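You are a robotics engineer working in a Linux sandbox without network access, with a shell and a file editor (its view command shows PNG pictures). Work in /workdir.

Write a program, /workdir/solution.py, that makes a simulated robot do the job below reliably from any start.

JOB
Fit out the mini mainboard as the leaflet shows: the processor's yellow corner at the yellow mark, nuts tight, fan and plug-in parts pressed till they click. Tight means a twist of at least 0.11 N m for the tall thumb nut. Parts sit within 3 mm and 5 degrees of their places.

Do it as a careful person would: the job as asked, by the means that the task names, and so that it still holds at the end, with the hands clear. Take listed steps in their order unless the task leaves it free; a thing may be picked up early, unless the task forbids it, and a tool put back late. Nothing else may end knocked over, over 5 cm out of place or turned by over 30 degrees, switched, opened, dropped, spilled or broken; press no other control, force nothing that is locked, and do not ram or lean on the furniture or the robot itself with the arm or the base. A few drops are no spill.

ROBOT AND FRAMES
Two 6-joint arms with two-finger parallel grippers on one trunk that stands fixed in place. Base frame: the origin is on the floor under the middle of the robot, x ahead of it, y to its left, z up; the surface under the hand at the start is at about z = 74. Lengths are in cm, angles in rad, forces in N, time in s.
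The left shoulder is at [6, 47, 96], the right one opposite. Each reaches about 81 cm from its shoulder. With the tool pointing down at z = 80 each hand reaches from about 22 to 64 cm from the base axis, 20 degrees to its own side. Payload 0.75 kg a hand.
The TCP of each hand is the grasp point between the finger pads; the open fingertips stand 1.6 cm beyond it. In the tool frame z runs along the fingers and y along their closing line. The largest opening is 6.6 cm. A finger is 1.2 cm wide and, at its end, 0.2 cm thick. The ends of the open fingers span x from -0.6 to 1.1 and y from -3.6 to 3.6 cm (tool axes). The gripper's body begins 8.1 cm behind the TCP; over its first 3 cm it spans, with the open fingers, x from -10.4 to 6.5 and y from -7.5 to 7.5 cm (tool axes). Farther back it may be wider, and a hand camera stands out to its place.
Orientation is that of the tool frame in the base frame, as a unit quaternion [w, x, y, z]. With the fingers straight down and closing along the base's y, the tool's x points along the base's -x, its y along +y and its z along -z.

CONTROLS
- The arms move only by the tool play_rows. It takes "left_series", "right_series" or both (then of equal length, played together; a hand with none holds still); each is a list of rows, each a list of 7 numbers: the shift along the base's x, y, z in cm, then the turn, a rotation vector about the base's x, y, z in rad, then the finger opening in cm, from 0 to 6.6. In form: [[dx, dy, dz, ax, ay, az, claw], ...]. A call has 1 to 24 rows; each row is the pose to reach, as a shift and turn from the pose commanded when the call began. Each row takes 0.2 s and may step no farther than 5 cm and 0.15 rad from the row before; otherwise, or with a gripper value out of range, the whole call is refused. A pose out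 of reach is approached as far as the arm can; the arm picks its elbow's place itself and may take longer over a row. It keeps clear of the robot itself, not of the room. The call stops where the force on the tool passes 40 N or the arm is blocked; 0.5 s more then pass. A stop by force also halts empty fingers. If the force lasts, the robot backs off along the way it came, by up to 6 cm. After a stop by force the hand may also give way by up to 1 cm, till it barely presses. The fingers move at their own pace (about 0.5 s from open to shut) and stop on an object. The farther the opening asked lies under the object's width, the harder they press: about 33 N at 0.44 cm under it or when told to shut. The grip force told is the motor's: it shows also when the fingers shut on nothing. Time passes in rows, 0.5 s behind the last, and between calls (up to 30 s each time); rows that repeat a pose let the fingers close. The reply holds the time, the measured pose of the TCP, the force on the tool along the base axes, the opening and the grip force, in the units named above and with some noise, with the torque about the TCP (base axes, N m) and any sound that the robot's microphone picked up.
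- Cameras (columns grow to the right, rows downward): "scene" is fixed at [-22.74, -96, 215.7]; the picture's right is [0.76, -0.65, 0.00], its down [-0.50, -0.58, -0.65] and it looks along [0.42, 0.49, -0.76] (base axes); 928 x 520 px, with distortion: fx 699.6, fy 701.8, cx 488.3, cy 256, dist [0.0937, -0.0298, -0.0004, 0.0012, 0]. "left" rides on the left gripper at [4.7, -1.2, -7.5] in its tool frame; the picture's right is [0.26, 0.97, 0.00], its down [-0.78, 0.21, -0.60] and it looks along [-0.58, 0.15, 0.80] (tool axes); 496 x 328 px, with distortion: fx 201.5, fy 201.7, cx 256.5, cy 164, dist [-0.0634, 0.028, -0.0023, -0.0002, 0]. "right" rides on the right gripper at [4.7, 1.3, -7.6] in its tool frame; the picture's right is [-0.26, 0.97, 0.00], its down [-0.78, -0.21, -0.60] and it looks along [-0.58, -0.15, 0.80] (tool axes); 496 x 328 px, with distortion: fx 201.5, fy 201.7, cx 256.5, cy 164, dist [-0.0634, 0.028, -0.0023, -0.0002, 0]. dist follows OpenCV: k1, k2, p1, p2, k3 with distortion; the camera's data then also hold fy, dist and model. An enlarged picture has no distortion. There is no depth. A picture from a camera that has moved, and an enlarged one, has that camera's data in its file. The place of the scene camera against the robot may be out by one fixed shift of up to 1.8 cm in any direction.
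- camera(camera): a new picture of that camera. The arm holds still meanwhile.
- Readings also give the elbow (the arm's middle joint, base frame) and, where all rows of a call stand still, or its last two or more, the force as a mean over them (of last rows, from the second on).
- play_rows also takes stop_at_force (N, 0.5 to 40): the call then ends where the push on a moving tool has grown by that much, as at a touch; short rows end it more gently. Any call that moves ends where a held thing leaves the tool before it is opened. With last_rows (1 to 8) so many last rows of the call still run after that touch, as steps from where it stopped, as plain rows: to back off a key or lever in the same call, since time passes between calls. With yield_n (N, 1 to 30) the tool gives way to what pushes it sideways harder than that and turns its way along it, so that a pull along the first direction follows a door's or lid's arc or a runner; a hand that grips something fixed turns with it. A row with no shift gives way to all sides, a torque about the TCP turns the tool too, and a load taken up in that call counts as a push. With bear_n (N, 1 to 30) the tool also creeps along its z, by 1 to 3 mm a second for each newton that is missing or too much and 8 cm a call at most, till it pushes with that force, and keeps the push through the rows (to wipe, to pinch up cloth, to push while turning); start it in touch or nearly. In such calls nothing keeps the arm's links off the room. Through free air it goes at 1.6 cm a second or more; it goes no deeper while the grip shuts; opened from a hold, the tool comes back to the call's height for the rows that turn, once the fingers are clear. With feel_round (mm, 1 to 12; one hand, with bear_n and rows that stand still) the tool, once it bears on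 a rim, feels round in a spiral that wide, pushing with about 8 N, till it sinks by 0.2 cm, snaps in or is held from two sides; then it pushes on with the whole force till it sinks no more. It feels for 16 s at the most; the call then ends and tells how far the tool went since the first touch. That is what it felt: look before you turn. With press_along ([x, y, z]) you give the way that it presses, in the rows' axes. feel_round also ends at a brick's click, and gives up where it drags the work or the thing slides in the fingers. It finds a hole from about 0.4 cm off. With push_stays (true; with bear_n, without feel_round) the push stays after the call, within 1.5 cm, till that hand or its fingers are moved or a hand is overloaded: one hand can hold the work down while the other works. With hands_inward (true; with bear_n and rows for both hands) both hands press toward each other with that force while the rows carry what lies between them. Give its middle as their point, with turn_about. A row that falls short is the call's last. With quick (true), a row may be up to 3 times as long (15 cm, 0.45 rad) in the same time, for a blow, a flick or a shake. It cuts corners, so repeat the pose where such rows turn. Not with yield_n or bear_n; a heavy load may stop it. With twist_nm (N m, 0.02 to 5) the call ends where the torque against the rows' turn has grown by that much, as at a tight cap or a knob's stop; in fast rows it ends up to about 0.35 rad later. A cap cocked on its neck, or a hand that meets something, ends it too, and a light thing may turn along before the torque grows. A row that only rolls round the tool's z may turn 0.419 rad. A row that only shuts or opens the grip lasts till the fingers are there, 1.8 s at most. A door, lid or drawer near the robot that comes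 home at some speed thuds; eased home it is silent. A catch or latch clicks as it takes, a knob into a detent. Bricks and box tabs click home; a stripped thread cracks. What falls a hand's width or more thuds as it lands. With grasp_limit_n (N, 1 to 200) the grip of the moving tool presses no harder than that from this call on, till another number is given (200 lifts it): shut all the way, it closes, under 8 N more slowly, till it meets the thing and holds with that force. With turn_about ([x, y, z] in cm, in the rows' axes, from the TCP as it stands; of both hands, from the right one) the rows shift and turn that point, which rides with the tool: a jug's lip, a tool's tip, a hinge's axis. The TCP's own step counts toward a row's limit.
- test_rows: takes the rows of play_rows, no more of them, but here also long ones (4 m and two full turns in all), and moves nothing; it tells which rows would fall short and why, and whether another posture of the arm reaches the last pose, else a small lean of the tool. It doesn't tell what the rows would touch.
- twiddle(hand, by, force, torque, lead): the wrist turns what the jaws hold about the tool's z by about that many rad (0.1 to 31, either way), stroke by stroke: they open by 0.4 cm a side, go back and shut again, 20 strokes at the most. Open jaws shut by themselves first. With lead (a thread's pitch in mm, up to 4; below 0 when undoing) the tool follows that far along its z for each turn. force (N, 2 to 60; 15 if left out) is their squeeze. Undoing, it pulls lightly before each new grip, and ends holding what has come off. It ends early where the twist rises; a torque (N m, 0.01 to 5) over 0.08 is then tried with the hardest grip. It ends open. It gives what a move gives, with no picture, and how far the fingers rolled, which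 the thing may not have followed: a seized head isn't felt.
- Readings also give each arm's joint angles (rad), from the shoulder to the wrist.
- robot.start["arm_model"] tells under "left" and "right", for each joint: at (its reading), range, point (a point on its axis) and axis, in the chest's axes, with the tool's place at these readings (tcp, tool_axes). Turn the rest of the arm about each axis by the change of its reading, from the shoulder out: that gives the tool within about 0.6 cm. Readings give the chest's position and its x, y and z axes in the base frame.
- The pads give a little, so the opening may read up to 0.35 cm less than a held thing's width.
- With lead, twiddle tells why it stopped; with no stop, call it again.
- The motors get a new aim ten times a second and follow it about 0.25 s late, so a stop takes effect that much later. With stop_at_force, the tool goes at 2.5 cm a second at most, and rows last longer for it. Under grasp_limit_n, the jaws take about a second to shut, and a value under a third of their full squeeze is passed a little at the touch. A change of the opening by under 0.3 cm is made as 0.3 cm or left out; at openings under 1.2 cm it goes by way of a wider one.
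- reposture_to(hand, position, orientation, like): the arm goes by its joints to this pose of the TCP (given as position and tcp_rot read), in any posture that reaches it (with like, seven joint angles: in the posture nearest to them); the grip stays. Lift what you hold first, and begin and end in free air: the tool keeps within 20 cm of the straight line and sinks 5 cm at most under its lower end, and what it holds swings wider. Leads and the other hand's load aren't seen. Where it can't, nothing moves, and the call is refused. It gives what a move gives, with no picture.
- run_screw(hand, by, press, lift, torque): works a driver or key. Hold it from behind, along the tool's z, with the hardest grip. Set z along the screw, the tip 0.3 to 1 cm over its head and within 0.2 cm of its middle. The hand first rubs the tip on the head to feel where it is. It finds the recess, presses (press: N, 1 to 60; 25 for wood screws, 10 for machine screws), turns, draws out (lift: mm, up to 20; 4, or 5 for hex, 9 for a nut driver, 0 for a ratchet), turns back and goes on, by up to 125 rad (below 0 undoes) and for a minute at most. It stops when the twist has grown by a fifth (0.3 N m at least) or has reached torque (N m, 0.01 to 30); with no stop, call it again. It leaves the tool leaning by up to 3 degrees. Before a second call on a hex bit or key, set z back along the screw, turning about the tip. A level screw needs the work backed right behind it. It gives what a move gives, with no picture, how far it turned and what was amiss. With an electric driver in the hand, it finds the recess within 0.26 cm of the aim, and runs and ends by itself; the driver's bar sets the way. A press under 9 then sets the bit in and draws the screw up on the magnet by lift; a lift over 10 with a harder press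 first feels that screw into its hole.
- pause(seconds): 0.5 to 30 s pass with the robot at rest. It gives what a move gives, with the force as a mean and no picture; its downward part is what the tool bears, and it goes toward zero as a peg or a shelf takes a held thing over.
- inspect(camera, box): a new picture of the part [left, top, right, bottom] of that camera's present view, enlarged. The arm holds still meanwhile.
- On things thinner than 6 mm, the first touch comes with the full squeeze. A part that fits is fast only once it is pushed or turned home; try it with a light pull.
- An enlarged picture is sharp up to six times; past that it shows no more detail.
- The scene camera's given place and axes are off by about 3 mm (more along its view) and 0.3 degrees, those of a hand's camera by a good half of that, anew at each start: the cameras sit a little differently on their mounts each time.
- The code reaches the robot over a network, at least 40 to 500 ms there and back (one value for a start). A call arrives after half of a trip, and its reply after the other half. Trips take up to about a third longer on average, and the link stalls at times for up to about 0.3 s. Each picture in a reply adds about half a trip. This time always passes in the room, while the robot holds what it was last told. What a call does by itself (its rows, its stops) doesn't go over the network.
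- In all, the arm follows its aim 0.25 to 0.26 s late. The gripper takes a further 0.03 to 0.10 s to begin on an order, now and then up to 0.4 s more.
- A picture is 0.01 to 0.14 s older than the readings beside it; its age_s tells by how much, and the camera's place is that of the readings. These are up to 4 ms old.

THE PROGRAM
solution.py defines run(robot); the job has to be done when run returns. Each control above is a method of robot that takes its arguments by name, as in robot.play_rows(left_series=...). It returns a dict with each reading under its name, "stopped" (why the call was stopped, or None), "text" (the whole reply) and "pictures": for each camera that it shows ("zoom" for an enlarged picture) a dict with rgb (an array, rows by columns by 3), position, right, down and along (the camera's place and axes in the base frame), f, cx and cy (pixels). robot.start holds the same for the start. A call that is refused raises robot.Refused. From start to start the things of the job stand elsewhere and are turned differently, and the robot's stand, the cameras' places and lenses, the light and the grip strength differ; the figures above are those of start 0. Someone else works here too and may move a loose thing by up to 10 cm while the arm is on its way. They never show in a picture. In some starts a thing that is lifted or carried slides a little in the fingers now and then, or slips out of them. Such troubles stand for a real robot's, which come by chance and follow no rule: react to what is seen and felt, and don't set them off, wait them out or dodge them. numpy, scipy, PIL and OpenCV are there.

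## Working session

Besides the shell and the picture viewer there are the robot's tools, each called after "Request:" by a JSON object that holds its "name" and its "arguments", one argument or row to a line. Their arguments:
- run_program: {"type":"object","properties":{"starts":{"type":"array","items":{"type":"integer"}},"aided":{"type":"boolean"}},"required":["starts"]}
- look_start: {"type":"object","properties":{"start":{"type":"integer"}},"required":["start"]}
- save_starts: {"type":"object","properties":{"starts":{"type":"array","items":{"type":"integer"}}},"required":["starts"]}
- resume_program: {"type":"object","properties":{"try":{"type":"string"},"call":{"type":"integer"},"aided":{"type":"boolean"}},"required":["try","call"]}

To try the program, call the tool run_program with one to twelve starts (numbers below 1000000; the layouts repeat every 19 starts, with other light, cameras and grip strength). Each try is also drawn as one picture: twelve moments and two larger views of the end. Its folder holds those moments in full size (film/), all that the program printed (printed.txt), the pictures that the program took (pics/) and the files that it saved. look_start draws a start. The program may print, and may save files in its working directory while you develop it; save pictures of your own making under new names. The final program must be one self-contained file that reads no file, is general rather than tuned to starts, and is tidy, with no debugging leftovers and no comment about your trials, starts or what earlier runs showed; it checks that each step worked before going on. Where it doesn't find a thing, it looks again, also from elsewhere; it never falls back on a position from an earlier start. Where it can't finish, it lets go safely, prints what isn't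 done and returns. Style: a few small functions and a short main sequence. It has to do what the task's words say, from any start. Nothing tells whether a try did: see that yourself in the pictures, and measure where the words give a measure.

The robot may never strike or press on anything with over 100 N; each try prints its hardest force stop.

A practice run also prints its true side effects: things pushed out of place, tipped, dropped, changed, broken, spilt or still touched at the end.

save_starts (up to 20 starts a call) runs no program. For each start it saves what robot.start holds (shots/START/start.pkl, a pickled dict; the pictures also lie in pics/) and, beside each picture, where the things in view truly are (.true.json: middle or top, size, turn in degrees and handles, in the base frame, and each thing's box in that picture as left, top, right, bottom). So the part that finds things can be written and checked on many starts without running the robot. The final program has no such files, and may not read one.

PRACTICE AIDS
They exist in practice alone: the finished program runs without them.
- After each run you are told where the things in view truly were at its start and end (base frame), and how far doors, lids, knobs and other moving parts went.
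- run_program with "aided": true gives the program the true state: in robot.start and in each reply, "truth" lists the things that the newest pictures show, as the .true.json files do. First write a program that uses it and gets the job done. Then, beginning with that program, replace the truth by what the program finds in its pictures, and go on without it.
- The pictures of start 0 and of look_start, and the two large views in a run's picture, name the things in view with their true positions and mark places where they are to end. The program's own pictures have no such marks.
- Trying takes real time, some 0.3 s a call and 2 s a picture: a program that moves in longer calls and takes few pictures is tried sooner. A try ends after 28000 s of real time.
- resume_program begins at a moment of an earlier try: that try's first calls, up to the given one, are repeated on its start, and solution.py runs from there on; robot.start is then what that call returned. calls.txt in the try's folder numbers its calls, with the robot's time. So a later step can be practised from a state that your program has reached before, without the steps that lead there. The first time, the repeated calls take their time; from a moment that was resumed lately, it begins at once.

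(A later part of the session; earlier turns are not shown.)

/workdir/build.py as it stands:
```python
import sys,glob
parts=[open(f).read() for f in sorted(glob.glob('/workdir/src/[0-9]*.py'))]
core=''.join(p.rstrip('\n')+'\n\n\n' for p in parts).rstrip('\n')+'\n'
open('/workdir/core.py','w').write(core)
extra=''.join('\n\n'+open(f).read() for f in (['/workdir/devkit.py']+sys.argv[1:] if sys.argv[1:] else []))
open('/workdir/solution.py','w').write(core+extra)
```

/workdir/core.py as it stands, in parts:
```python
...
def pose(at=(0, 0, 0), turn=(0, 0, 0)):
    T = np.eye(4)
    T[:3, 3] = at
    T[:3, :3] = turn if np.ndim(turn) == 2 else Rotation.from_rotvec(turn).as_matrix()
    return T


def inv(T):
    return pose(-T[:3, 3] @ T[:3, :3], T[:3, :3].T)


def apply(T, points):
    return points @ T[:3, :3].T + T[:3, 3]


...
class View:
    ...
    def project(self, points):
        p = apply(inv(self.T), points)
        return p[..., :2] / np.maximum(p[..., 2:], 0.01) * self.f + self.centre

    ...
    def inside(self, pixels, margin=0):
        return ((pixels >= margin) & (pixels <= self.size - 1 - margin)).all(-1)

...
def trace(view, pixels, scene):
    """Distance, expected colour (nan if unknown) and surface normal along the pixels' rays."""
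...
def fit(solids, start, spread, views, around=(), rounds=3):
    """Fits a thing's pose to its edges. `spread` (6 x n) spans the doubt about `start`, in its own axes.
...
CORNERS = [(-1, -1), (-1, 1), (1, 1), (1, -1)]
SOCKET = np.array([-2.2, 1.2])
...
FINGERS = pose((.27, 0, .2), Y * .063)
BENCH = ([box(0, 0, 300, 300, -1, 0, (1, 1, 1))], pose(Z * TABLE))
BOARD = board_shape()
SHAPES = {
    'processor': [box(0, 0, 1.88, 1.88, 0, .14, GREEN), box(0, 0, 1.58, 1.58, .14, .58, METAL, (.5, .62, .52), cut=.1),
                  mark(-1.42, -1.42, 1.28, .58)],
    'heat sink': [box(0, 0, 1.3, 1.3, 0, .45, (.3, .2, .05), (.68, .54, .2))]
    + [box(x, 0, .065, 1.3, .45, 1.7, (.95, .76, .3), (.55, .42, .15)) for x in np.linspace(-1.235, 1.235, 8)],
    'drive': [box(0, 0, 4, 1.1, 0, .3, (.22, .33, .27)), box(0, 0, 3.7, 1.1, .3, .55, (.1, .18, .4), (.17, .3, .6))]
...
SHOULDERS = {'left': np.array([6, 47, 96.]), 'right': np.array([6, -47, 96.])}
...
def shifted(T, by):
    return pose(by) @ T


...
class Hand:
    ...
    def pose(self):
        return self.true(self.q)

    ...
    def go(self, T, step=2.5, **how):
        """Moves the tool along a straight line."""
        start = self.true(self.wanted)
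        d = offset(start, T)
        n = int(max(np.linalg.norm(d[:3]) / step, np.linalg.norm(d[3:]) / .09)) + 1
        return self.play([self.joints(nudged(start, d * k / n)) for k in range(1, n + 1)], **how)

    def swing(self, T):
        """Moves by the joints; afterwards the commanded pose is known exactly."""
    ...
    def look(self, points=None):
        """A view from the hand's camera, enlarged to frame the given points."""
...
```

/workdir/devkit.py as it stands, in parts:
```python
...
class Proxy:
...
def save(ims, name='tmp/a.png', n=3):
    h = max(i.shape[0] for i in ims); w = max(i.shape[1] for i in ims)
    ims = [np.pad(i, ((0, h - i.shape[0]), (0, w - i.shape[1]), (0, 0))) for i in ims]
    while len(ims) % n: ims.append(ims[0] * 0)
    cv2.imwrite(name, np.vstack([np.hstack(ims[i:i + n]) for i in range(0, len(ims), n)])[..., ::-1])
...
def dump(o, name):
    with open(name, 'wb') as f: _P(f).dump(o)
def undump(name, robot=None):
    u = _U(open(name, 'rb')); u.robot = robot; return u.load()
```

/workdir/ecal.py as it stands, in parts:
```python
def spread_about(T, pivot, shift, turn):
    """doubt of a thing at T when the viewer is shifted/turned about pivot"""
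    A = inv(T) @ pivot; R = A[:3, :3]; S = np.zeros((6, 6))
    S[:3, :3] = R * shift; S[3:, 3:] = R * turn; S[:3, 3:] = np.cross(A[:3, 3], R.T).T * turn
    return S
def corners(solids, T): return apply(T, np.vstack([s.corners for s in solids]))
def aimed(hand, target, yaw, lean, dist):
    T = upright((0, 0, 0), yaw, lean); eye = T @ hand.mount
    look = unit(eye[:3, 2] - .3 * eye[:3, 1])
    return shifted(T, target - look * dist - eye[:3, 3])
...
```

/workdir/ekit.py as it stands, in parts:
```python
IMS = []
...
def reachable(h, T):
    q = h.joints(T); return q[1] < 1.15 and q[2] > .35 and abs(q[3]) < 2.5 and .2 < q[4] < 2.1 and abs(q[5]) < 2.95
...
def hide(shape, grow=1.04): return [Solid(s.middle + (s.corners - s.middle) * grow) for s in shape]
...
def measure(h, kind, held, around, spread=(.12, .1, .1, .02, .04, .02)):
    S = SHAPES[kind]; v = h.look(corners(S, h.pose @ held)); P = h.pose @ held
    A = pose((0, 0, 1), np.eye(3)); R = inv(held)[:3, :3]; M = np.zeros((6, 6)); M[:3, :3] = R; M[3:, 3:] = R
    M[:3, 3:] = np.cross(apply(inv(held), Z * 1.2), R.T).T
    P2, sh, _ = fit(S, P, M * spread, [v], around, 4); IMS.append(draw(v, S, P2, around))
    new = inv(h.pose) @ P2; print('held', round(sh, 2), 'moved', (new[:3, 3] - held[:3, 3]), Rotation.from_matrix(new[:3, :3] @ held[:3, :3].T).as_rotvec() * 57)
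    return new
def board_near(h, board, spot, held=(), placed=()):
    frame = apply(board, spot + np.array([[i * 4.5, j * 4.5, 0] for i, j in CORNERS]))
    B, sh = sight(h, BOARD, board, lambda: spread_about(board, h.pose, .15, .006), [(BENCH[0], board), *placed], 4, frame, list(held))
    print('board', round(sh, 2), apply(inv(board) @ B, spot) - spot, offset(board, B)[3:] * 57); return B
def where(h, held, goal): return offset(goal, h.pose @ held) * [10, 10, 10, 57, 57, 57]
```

```bash
cd /workdir && cat runs/018_start4/printed.txt | cut -c1-330
```

```text
0 [-2.61 -0.59  4.52] [ 2  5 -1  0  7  5] [0.2  0.83 1.89] [ 0 -9  1  3  4 -4] [-3.2  3.2  7.2]
1 [ 0.1  -0.18  6.89] [ 0 -1  3  0 -3  2] [0.39 0.27 1.69] [ 0 -8 -2 -1  8  0] [-1.7  2.9  6.4]
2 [-0.39 -0.6   6.59] [ 0 -3  8  0 -6  0] [0.43 0.19 1.59] [  0 -10   3   0   3   1] [-2.2  2.8  8.1]
3 [-0.06  0.38  7.68] [ 0 -5  8  2 -8  0] [0.5  0.46 1.5 ] [  0  -3 -11   1  17   1] [-2.3  2.7 11.9]
4 [-2.02 -1.84  3.72] [ 0  8 -4 -1 12  2] [0.37 0.67 1.89] [ 1 -7 -4 -1  9  4] [-2.7  3.   5.5]
5 [-0.93 -1.93  6.01] [-1  2 -1 -1  9  0] [0.15 0.4  1.5 ] [-1 -8 -1  3  8  2] [-3.9  4.5  8.2]
6 [0.07 0.2  6.9 ] [-1 -1  3  5 -4 -1] [0.48 0.13 1.29] [ 0 -6 -4 -2 10  3] [-2.9  5.   7.1]
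7 [-0.16 -0.05  7.78] [ 0 -5  8  0 -7  1] [0.35 0.07 1.3 ] [-1 -6 -3  1  9  2] [-4.2  3.6  8.3]
8 [-1.24 -0.45  6.89] [ 1 -3  7  0 -2  2] [0.09 0.15 1.29] [ 0 -8  0 -1  6  2] [-3.6  2.8  7.1]
9 [0.29 0.47 6.98] [ 0  0  1  1 -3  0] [ 0.29 -0.05  0.79] [ 0 -7  0 -1  5  1] [-2.8  3.7  6.3]
10 [-1.01  0.21  6.49] [ 1 -4  9  1 -8  3] [0.29 0.25 0.49] [ 0 -6 -1 -1  6  0] [-0.6  0.9  6. ]
11 [-0.85 -0.62  7.49] [ 1 -7 13 -2 -8  2] [0.33 0.08 0.59] [ 0 -9  4  0  0  1] [-0.4  0.7  8.4]
12 [0.47 0.06 7.87] [ 0 -5  6 -2 -7  3] [0.31 0.24 0.7 ] [ 0 -3 -8  1 14 -1] [-2.3  3.5  6. ]
13 [-1.23 -0.47  7.8 ] [ 0 -7 11  3 -5  1] [0.03 0.26 0.59] [ 0 -9  5  0  0  2] [-1.3  1.3  6.2]
feel [0.56 1.43 2.68] [-1  0  2  1 -4  1] [-0.05  6.18  2.06] [ 13 -28  61 -20 -86  61] [-1.32 -0.42  8.75] 18  -2.269] | the left tool went since the first touch: [0.36, 0.22, -0.04]
feel [-1.34 -0.64  3.2 ] [ 0  1 -3 -2  5  0] [-2.12 -1.28  1.98] [  4  -5  14 -12 -12  26] [-0.69  0.32  8.69] 17 -2.269] | the left tool went since the first touch: [-0.1, 0.12, -0.09]
feel [-0.16 -2.02  2.3 ] [ 1 -1  4 -4 -2  0] [ 1.02 -1.18  1.8 ] [-1  2  0  1 -5  8] [ 1.09 -0.22  8.77] 18 -2.094] | the left tool went since the first touch: [0.07, -0.11, 0.0]
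feel [ 0.41 -0.17  2.6 ] [ 0 -1  2 -1  2  1] [2.96 3.84 2.14] [  3   5  -7  -1 -10   4] [-0.47  0.5   8.72] 17 -2.269] | the left tool went since the first touch: [0.22, -0.12, 0.0]
held 0.69 moved [ 0.04 -0.01 -0.13] [-0.18  0.1  -0.18]
```

```bash
cd /workdir && cat > e4.py <<'EOF'
def run(robot):
    robot = Proxy(robot, 71)
    (L, R), board, park, n, held = undump('/workdir/runs/017_start4/hover.pkl', robot); seat = pose((*SOCKET, 1.2))
    goal = board @ seat; rng = np.random.default_rng(0); T = goal @ inv(held)
    f = lambda: f'{where(L, held, goal)[:3]}'
    for k, d in enumerate([(0, 0), (.1, 0), (0, .1), (-.1, 0), (0, -.1), (.2, 0), (0, .2), (-.2, 0), (0, -.2), (.3, 0), (0, -.3), (0, 0)]):
        U = shifted(board @ seat @ inv(held), np.r_[d, 0])
        L.go(shifted(U, Z * 2)); L.go(shifted(U, Z * .7), .5); a = f()
        L.go(shifted(U, -Z * .1), .4); b = f()
        held = measure(L, 'processor', held, [(BOARD, board), BENCH])
        board = board_near(L, board, seat[:3, 3], [(hide(SHAPES['processor']), L.pose @ held)]); goal = board @ seat
        print('==', d, a, b, where(L, held, goal), L.force)
    save(IMS[:2] + IMS[10:12] + IMS[18:20], 'o.png', 2)
EOF
python3 build.py ecal.py ekit.py e4.py
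```

```text
(no output)
```

Request:
{"name": "resume_program", "arguments": {
  "try": "017_start4",
  "call": 71
}}

```text
start 4: the program ran to its end; ended at 136 s after 60 calls; force stops 0; side effects: none; picture: runs/019_start4/film.png
truly, at the start (base frame, cm): green mainboard middle [40.8, 2.9, 76.0], turned -92.0 degrees; processor middle [30.9, 19.0, 75.7], turned -93.0 degrees; low cooler middle [46.3, 20.5, 75.5], turned -86.0 degrees; orange spacer middle [46.1, 35.7, 74.6], turned -87.0 degrees; orange spacer middle [36.5, 41.0, 74.6], turned -29.0 degrees; orange spacer middle [60.6, 30.0, 74.6], turned 125.0 degrees; orange spacer middle [38.3, 16.4, 74.6], turned -101.0 degrees; tall thumb nut middle [46.2, -10.0, 75.0], turned -21.0 degrees; tall thumb nut middle [49.3, -15.5, 75.3], turned 130.0 degrees; tall thumb nut middle [68.8, -22.3, 75.0], turned -33.0 degrees; tall thumb nut middle [50.5, -32.6, 75.0], turned 174.0 degrees; red memory module middle [35.7, -9.8, 76.2], turned -92.0 degrees; red memory module middle [35.6, -14.0, 76.2], turned -92.0 degrees; small fan middle [37.3, 34.9, 74.6], turned -148.0 degrees; blue drive middle [33.8, -25.6, 74.6], turned -75.0 degrees; gold heat sink middle [28.1, -21.5, 74.8], turned -44.0 degrees
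truly, at the end (base frame, cm): green mainboard middle [40.8, 2.9, 76.0], turned -92.0 degrees; processor middle [42.1, 5.2, 75.9], turned -92.0 degrees; low cooler middle [46.3, 20.5, 75.5], turned -86.0 degrees; orange spacer middle [46.1, 35.7, 74.6], turned -87.0 degrees; orange spacer middle [60.6, 30.0, 74.6], turned 125.0 degrees; orange spacer middle [38.3, 16.4, 74.6], turned -101.0 degrees; tall thumb nut middle [46.2, -10.0, 75.0], turned -21.0 degrees; tall thumb nut middle [49.3, -15.5, 75.3], turned 130.0 degrees; tall thumb nut middle [68.8, -22.3, 75.0], turned -33.0 degrees; tall thumb nut middle [50.5, -32.6, 75.0], turned 174.0 degrees; red memory module middle [35.7, -9.8, 76.2], turned -92.0 degrees; red memory module middle [35.6, -14.0, 76.2], turned -92.0 degrees; blue drive middle [33.8, -25.6, 74.6], turned -75.0 degrees; gold heat sink middle [28.1, -21.5, 74.8], turned -44.0 degrees; purple radio module middle [59.0, -33.1, 74.7], turned 135.0 degrees; memory rest middle [35.7, -11.9, 74.6], turned -92.0 degrees
06] [-0.44  0.32 -0.11]
board 0.78 [-0.01  0.02  0.  ] [ 0.01 -0.08 -0.02]
== (0, 0) [-1.11  0.19  5.99] [-0.22  0.11  1.19] [ 0.31 -0.04  1.62 -0.42  0.42 -0.01] [-0.3  0.2  4.4]
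held 0.62 moved [-0.01  0.01  0.04] [ 0.42 -0.23  0.18]
board 0.81 [-0.02 -0.03 -0.01] [ 0.09  0.03 -0.06]
== (0.1, 0) [-3.12 -1.03  4.72] [0.77 1.94 3.85] [ 1.15  2.42  3.26  0.34 -0.8  -0.3 ] [-4.3  5.2  5.6]
held 0.64 moved [ 0.02 -0.01 -0.04] [-0.4   0.45 -0.21]
board 0.77 [0.02 0.01 0.01] [-0.03 -0.04 -0.03]
== (0, 0.1) [-1.77  0.85  6.82] [-1.42  0.61  3.54] [-1.09  0.4   3.56 -0.47  0.43  0.43] [-3.7  4.9  6.8]
held 0.82 moved [-0.02 -0.01 -0.02] [ 0.42 -1.08  0.  ]
board 0.81 [-0.    0.01  0.  ] [-0.09  0.    0.08]
== (-0.1, 0) [-0.31 -0.45  7.79] [ 0.35 -0.45  1.92] [ 0.8  -0.04  1.81  1.31 -0.37 -0.14] [ 0.8 -0.6  6. ]
held 0.62 moved [0.02 0.   0.  ] [-0.47  0.34  0.01]
board 0.77 [-0.   -0.02 -0.01] [ 0.1   0.01 -0.07]
== (0, -0.1) [0.84 2.62 6.51] [1.1  1.58 3.62] [ 1.33  1.64  3.43 -0.33  0.45  0.07] [-2.4  4.3  7.7]
held 0.75 moved [-0.01  0.01  0.02] [-0.22 -0.52  0.07]
board 0.8 [0.02 0.01 0.01] [-0.    0.07  0.04]
== (0.2, 0) [-4.26 -0.66  3.87] [0.29 2.84 3.59] [ 0.63  2.99  3.19  0.48  0.05 -0.  ] [-4.2  5.5  5.7]
held 0.34 moved [ 0.34  0.11 -0.24] [-0.45 -0.89  0.92]
board 0.81 [-0.04 -0.02  0.02] [-0.1 -0.1 -0. ]
== (0, 0.2) [-1.77 -0.47  7.22] [2.81 3.19 9.94] [ 2.19  0.   11.99  1.82 -0.33 -1.08] [-2.1  2.4  0.8]
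held 0.38 moved [ 0.21  0.19 -0.06] [-0.35 -1.1   0.94]
board 0.83 [ 0.01  0.   -0.  ] [-0.02 -0.05  0.04]
== (-0.2, 0) [ 4.03  2.26 19.28] [ 4.61  2.39 12.77] [ 2.71 -0.03 13.09  2.17 -0.69 -1.03] [ 0.4 -0.9  1.9]
held 0.17 moved [ 0.23 -0.01  0.03] [-0.43 -0.23  0.1 ]
board 0.75 [0.   0.03 0.01] [-0.17 -0.1   0.05]
== (0, -0.2) [ 5.51  5.8  20.29] [ 5.23  3.97 10.18] [ 5.56  1.21  8.87  0.99 -0.31 -0.08] [-0.7  1.7  1.8]
held 0.26 moved [-0.02  0.31 -0.14] [-0.68  1.    0.18]
board 0.79 [ 0.01 -0.   -0.03] [-0.03  0.01  0.03]
== (0.3, 0) [ 5.43  9.24 21.63] [ 6.27  8.12 12.22] [ 3.17  7.95 13.26  0.44 -0.42 -0.35] [ 0.9 -1.   1. ]
held 0.11 moved [0.32 0.09 0.01] [-0.28 -0.42  0.9 ]
board 0.77 [0.01 0.01 0.  ] [-0.07 -0.04 -0.04]
== (0, -0.3) [ 7.71  3.9  18.66] [ 7.67  4.58 11.99] [ 7.05  0.94  9.93  1.6  -0.79 -0.81] [ 0.5 -0.4  0.8]
held 0.33 moved [ 0.31  0.21 -0.05] [-0.57  0.57  0.19]
board 0.88 [-0.01 -0.02  0.01] [-0.02  0.   -0.  ]
== (0, 0) [ 5.02  4.21 21.34] [ 3.93  3.67 11.03] [ 2.58  0.63 11.12  0.49 -0.28 -0.3 ] [-2.1  2.5  0.5]
```

View /workdir/runs/019_start4/o.png

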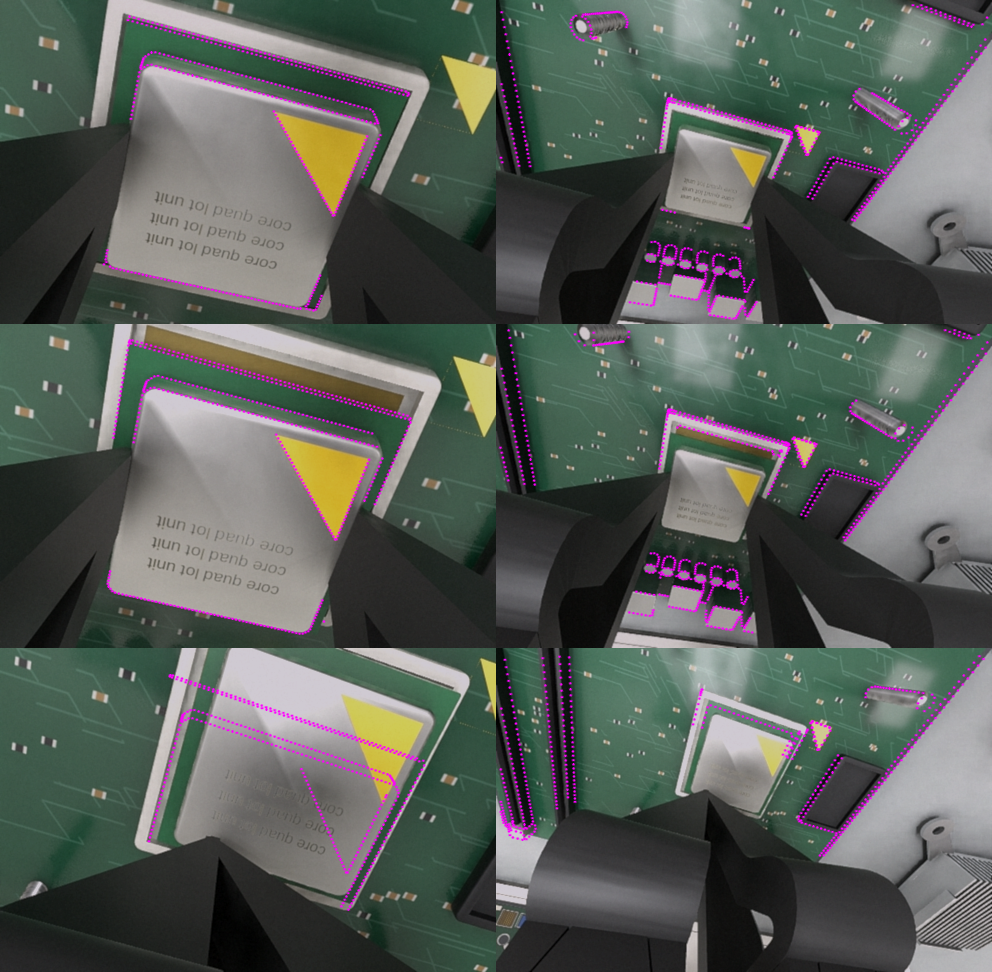

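```bash
cd /workdir
cat > e5.py <<'EOF'
def run(robot):
    robot = Proxy(robot, 50)
    (L, R), board, park, n, _ = undump('/workdir/runs/017_start4/cal.pkl', robot); out = []
    g = 0
    for h in (L, R):
        az = np.arctan2(*(board[:3, 3] - SHOULDERS[h.side])[1::-1])
        for dyaw, lean, dist, at in ((0, .35, 17, (0, -3)), (1.2, .2, 16, (-3, 0)), (-1.2, .2, 16, (3, 0)), (2.3, -.1, 17, (0, 0)), (-2.3, -.1, 17, (0, -2)), (.3, -.35, 17, (0, 0))):
            T = aimed(h, apply(board, np.r_[at, 1.]), az + dyaw, lean, dist); T[2, 3] = max(T[2, 3], 81.5)
            if not reachable(h, T): print('skip'); continue
            h.swing(shifted(T, Z * 4)); h.go(T); robot.pause(seconds=2)
            v = h.look(corners(BOARD[:1], board)); B, sh, _ = fit(BOARD, board, spread_about(board, h.pose, .3, .015), [v], [(BENCH[0], board)], rounds=5)
            vs = [v]
            for c, r in (((-2.2, 1.2), 3), ((-6.5, 0), 3), ((-6, -6), 3), ((1, -6), 3), ((6, -6), 2.5), ((6, 6.5), 2.5), ((-5, 6), 3), ((0, 6), 3)):
                pts = apply(board, np.array([[c[0] + i * r, c[1] + j * r, 1.5] for i, j in CORNERS]))
                px = v.project(pts.mean(0)[None])
                if v.inside(px, 10).all() and not np.isfinite(trace(v, px, v.covers)[0]).any(): vs.append(h.look(pts))
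            for u in vs: u.rgb = u.rgb.astype('float16'); out.append((g, u, B))
            g += 1; print(round(sh, 2), len(vs), end=' ')
            h.go(shifted(T, Z * 4))
        h.swing(park[h])
    dump(out, 'o.pkl')
EOF
python3 build.py ecal.py ekit.py e5.py
```

```text
(no output)
```

Request:
{"name": "resume_program", "arguments": {
  "try": "017_start4",
  "call": 50
}}

```text
start 4: the program ran to its end; ended at 156 s after 96 calls; force stops 0; side effects: none; picture: runs/020_start4/film.png
truly, at the start (base frame, cm): green mainboard middle [40.8, 2.9, 76.0], turned -92.0 degrees; processor middle [30.9, 19.0, 75.7], turned -93.0 degrees; low cooler middle [46.3, 20.5, 75.5], turned -86.0 degrees; orange spacer middle [46.1, 35.7, 74.6], turned -87.0 degrees; orange spacer middle [36.5, 41.0, 74.6], turned -29.0 degrees; orange spacer middle [60.6, 30.0, 74.6], turned 125.0 degrees; orange spacer middle [38.3, 16.4, 74.6], turned -101.0 degrees; tall thumb nut middle [46.2, -10.0, 75.0], turned -21.0 degrees; tall thumb nut middle [49.3, -15.5, 75.3], turned 130.0 degrees; tall thumb nut middle [68.8, -22.3, 75.0], turned -33.0 degrees; tall thumb nut middle [50.5, -32.6, 75.0], turned 174.0 degrees; red memory module middle [35.7, -9.8, 76.2], turned -92.0 degrees; red memory module middle [35.6, -14.0, 76.2], turned -92.0 degrees; small fan middle [37.3, 34.9, 74.6], turned -148.0 degrees; blue drive middle [33.8, -25.6, 74.6], turned -75.0 degrees; gold heat sink middle [28.1, -21.5, 74.8], turned -44.0 degrees
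truly, at the end (base frame, cm): green mainboard middle [40.8, 2.9, 76.0], turned -92.0 degrees; processor middle [30.9, 19.0, 75.7], turned -93.0 degrees; low cooler middle [46.3, 20.5, 75.5], turned -86.0 degrees; orange spacer middle [46.1, 35.7, 74.6], turned -87.0 degrees; orange spacer middle [36.5, 41.0, 74.6], turned -29.0 degrees; orange spacer middle [60.6, 30.0, 74.6], turned 125.0 degrees; orange spacer middle [38.3, 16.4, 74.6], turned -101.0 degrees; tall thumb nut middle [46.2, -10.0, 75.0], turned -21.0 degrees; tall thumb nut middle [49.3, -15.5, 75.3], turned 130.0 degrees; tall thumb nut middle [68.8, -22.3, 75.0], turned -33.0 degrees; tall thumb nut middle [50.5, -32.6, 75.0], turned 174.0 degrees; red memory module middle [35.7, -9.8, 76.2], turned -92.0 degrees; red memory module middle [35.6, -14.0, 76.2], turned -92.0 degrees; small fan middle [37.3, 34.9, 74.6], turned -148.0 degrees; blue drive middle [33.8, -25.6, 74.6], turned -75.0 degrees; gold heat sink middle [28.1, -21.5, 74.8], turned -44.0 degrees
0.86 7 0.83 6 0.83 5 0.87 7 0.92 5 skip
0.82 8 skip
0.88 6 0.9 8 0.92 6 skip
```

```bash
cd /workdir && ls && wc -l src/*.py *.py
```

```text
__pycache__
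build.py
core.py
dev.py
devkit.py
dv.py
e1.py
e2.py
e3.py
e4.py
e5.py
ecal.py
ekit.py
kin.py
mb.py
mf.py
mk.py
mk2.py
mk3.py
ml.py
mp.py
pics
runs
shots
solution.py
src
start0
t1.py
t2.py
t3.py
t4.py
t5.py
tmp
tools_m.py
vis.py
    76 src/1_geometry.py
   171 src/2_vision.py
    75 src/3_shapes.py
   143 src/4_hand.py
    37 src/5_calibrate.py
     6 build.py
   502 core.py
    25 dev.py
    43 devkit.py
    55 dv.py
    44 e1.py
    18 e2.py
    20 e3.py
    13 e4.py
    21 e5.py
    30 ecal.py
    53 ekit.py
    24 kin.py
    33 mb.py
    38 mf.py
    27 mk.py
    23 mk2.py
    24 mk3.py
    22 ml.py
    69 mp.py
   657 solution.py
    14 t1.py
    16 t2.py
    21 t3.py
    28 t4.py
    32 t5.py
     8 tools_m.py
   246 vis.py
  2614 total
```

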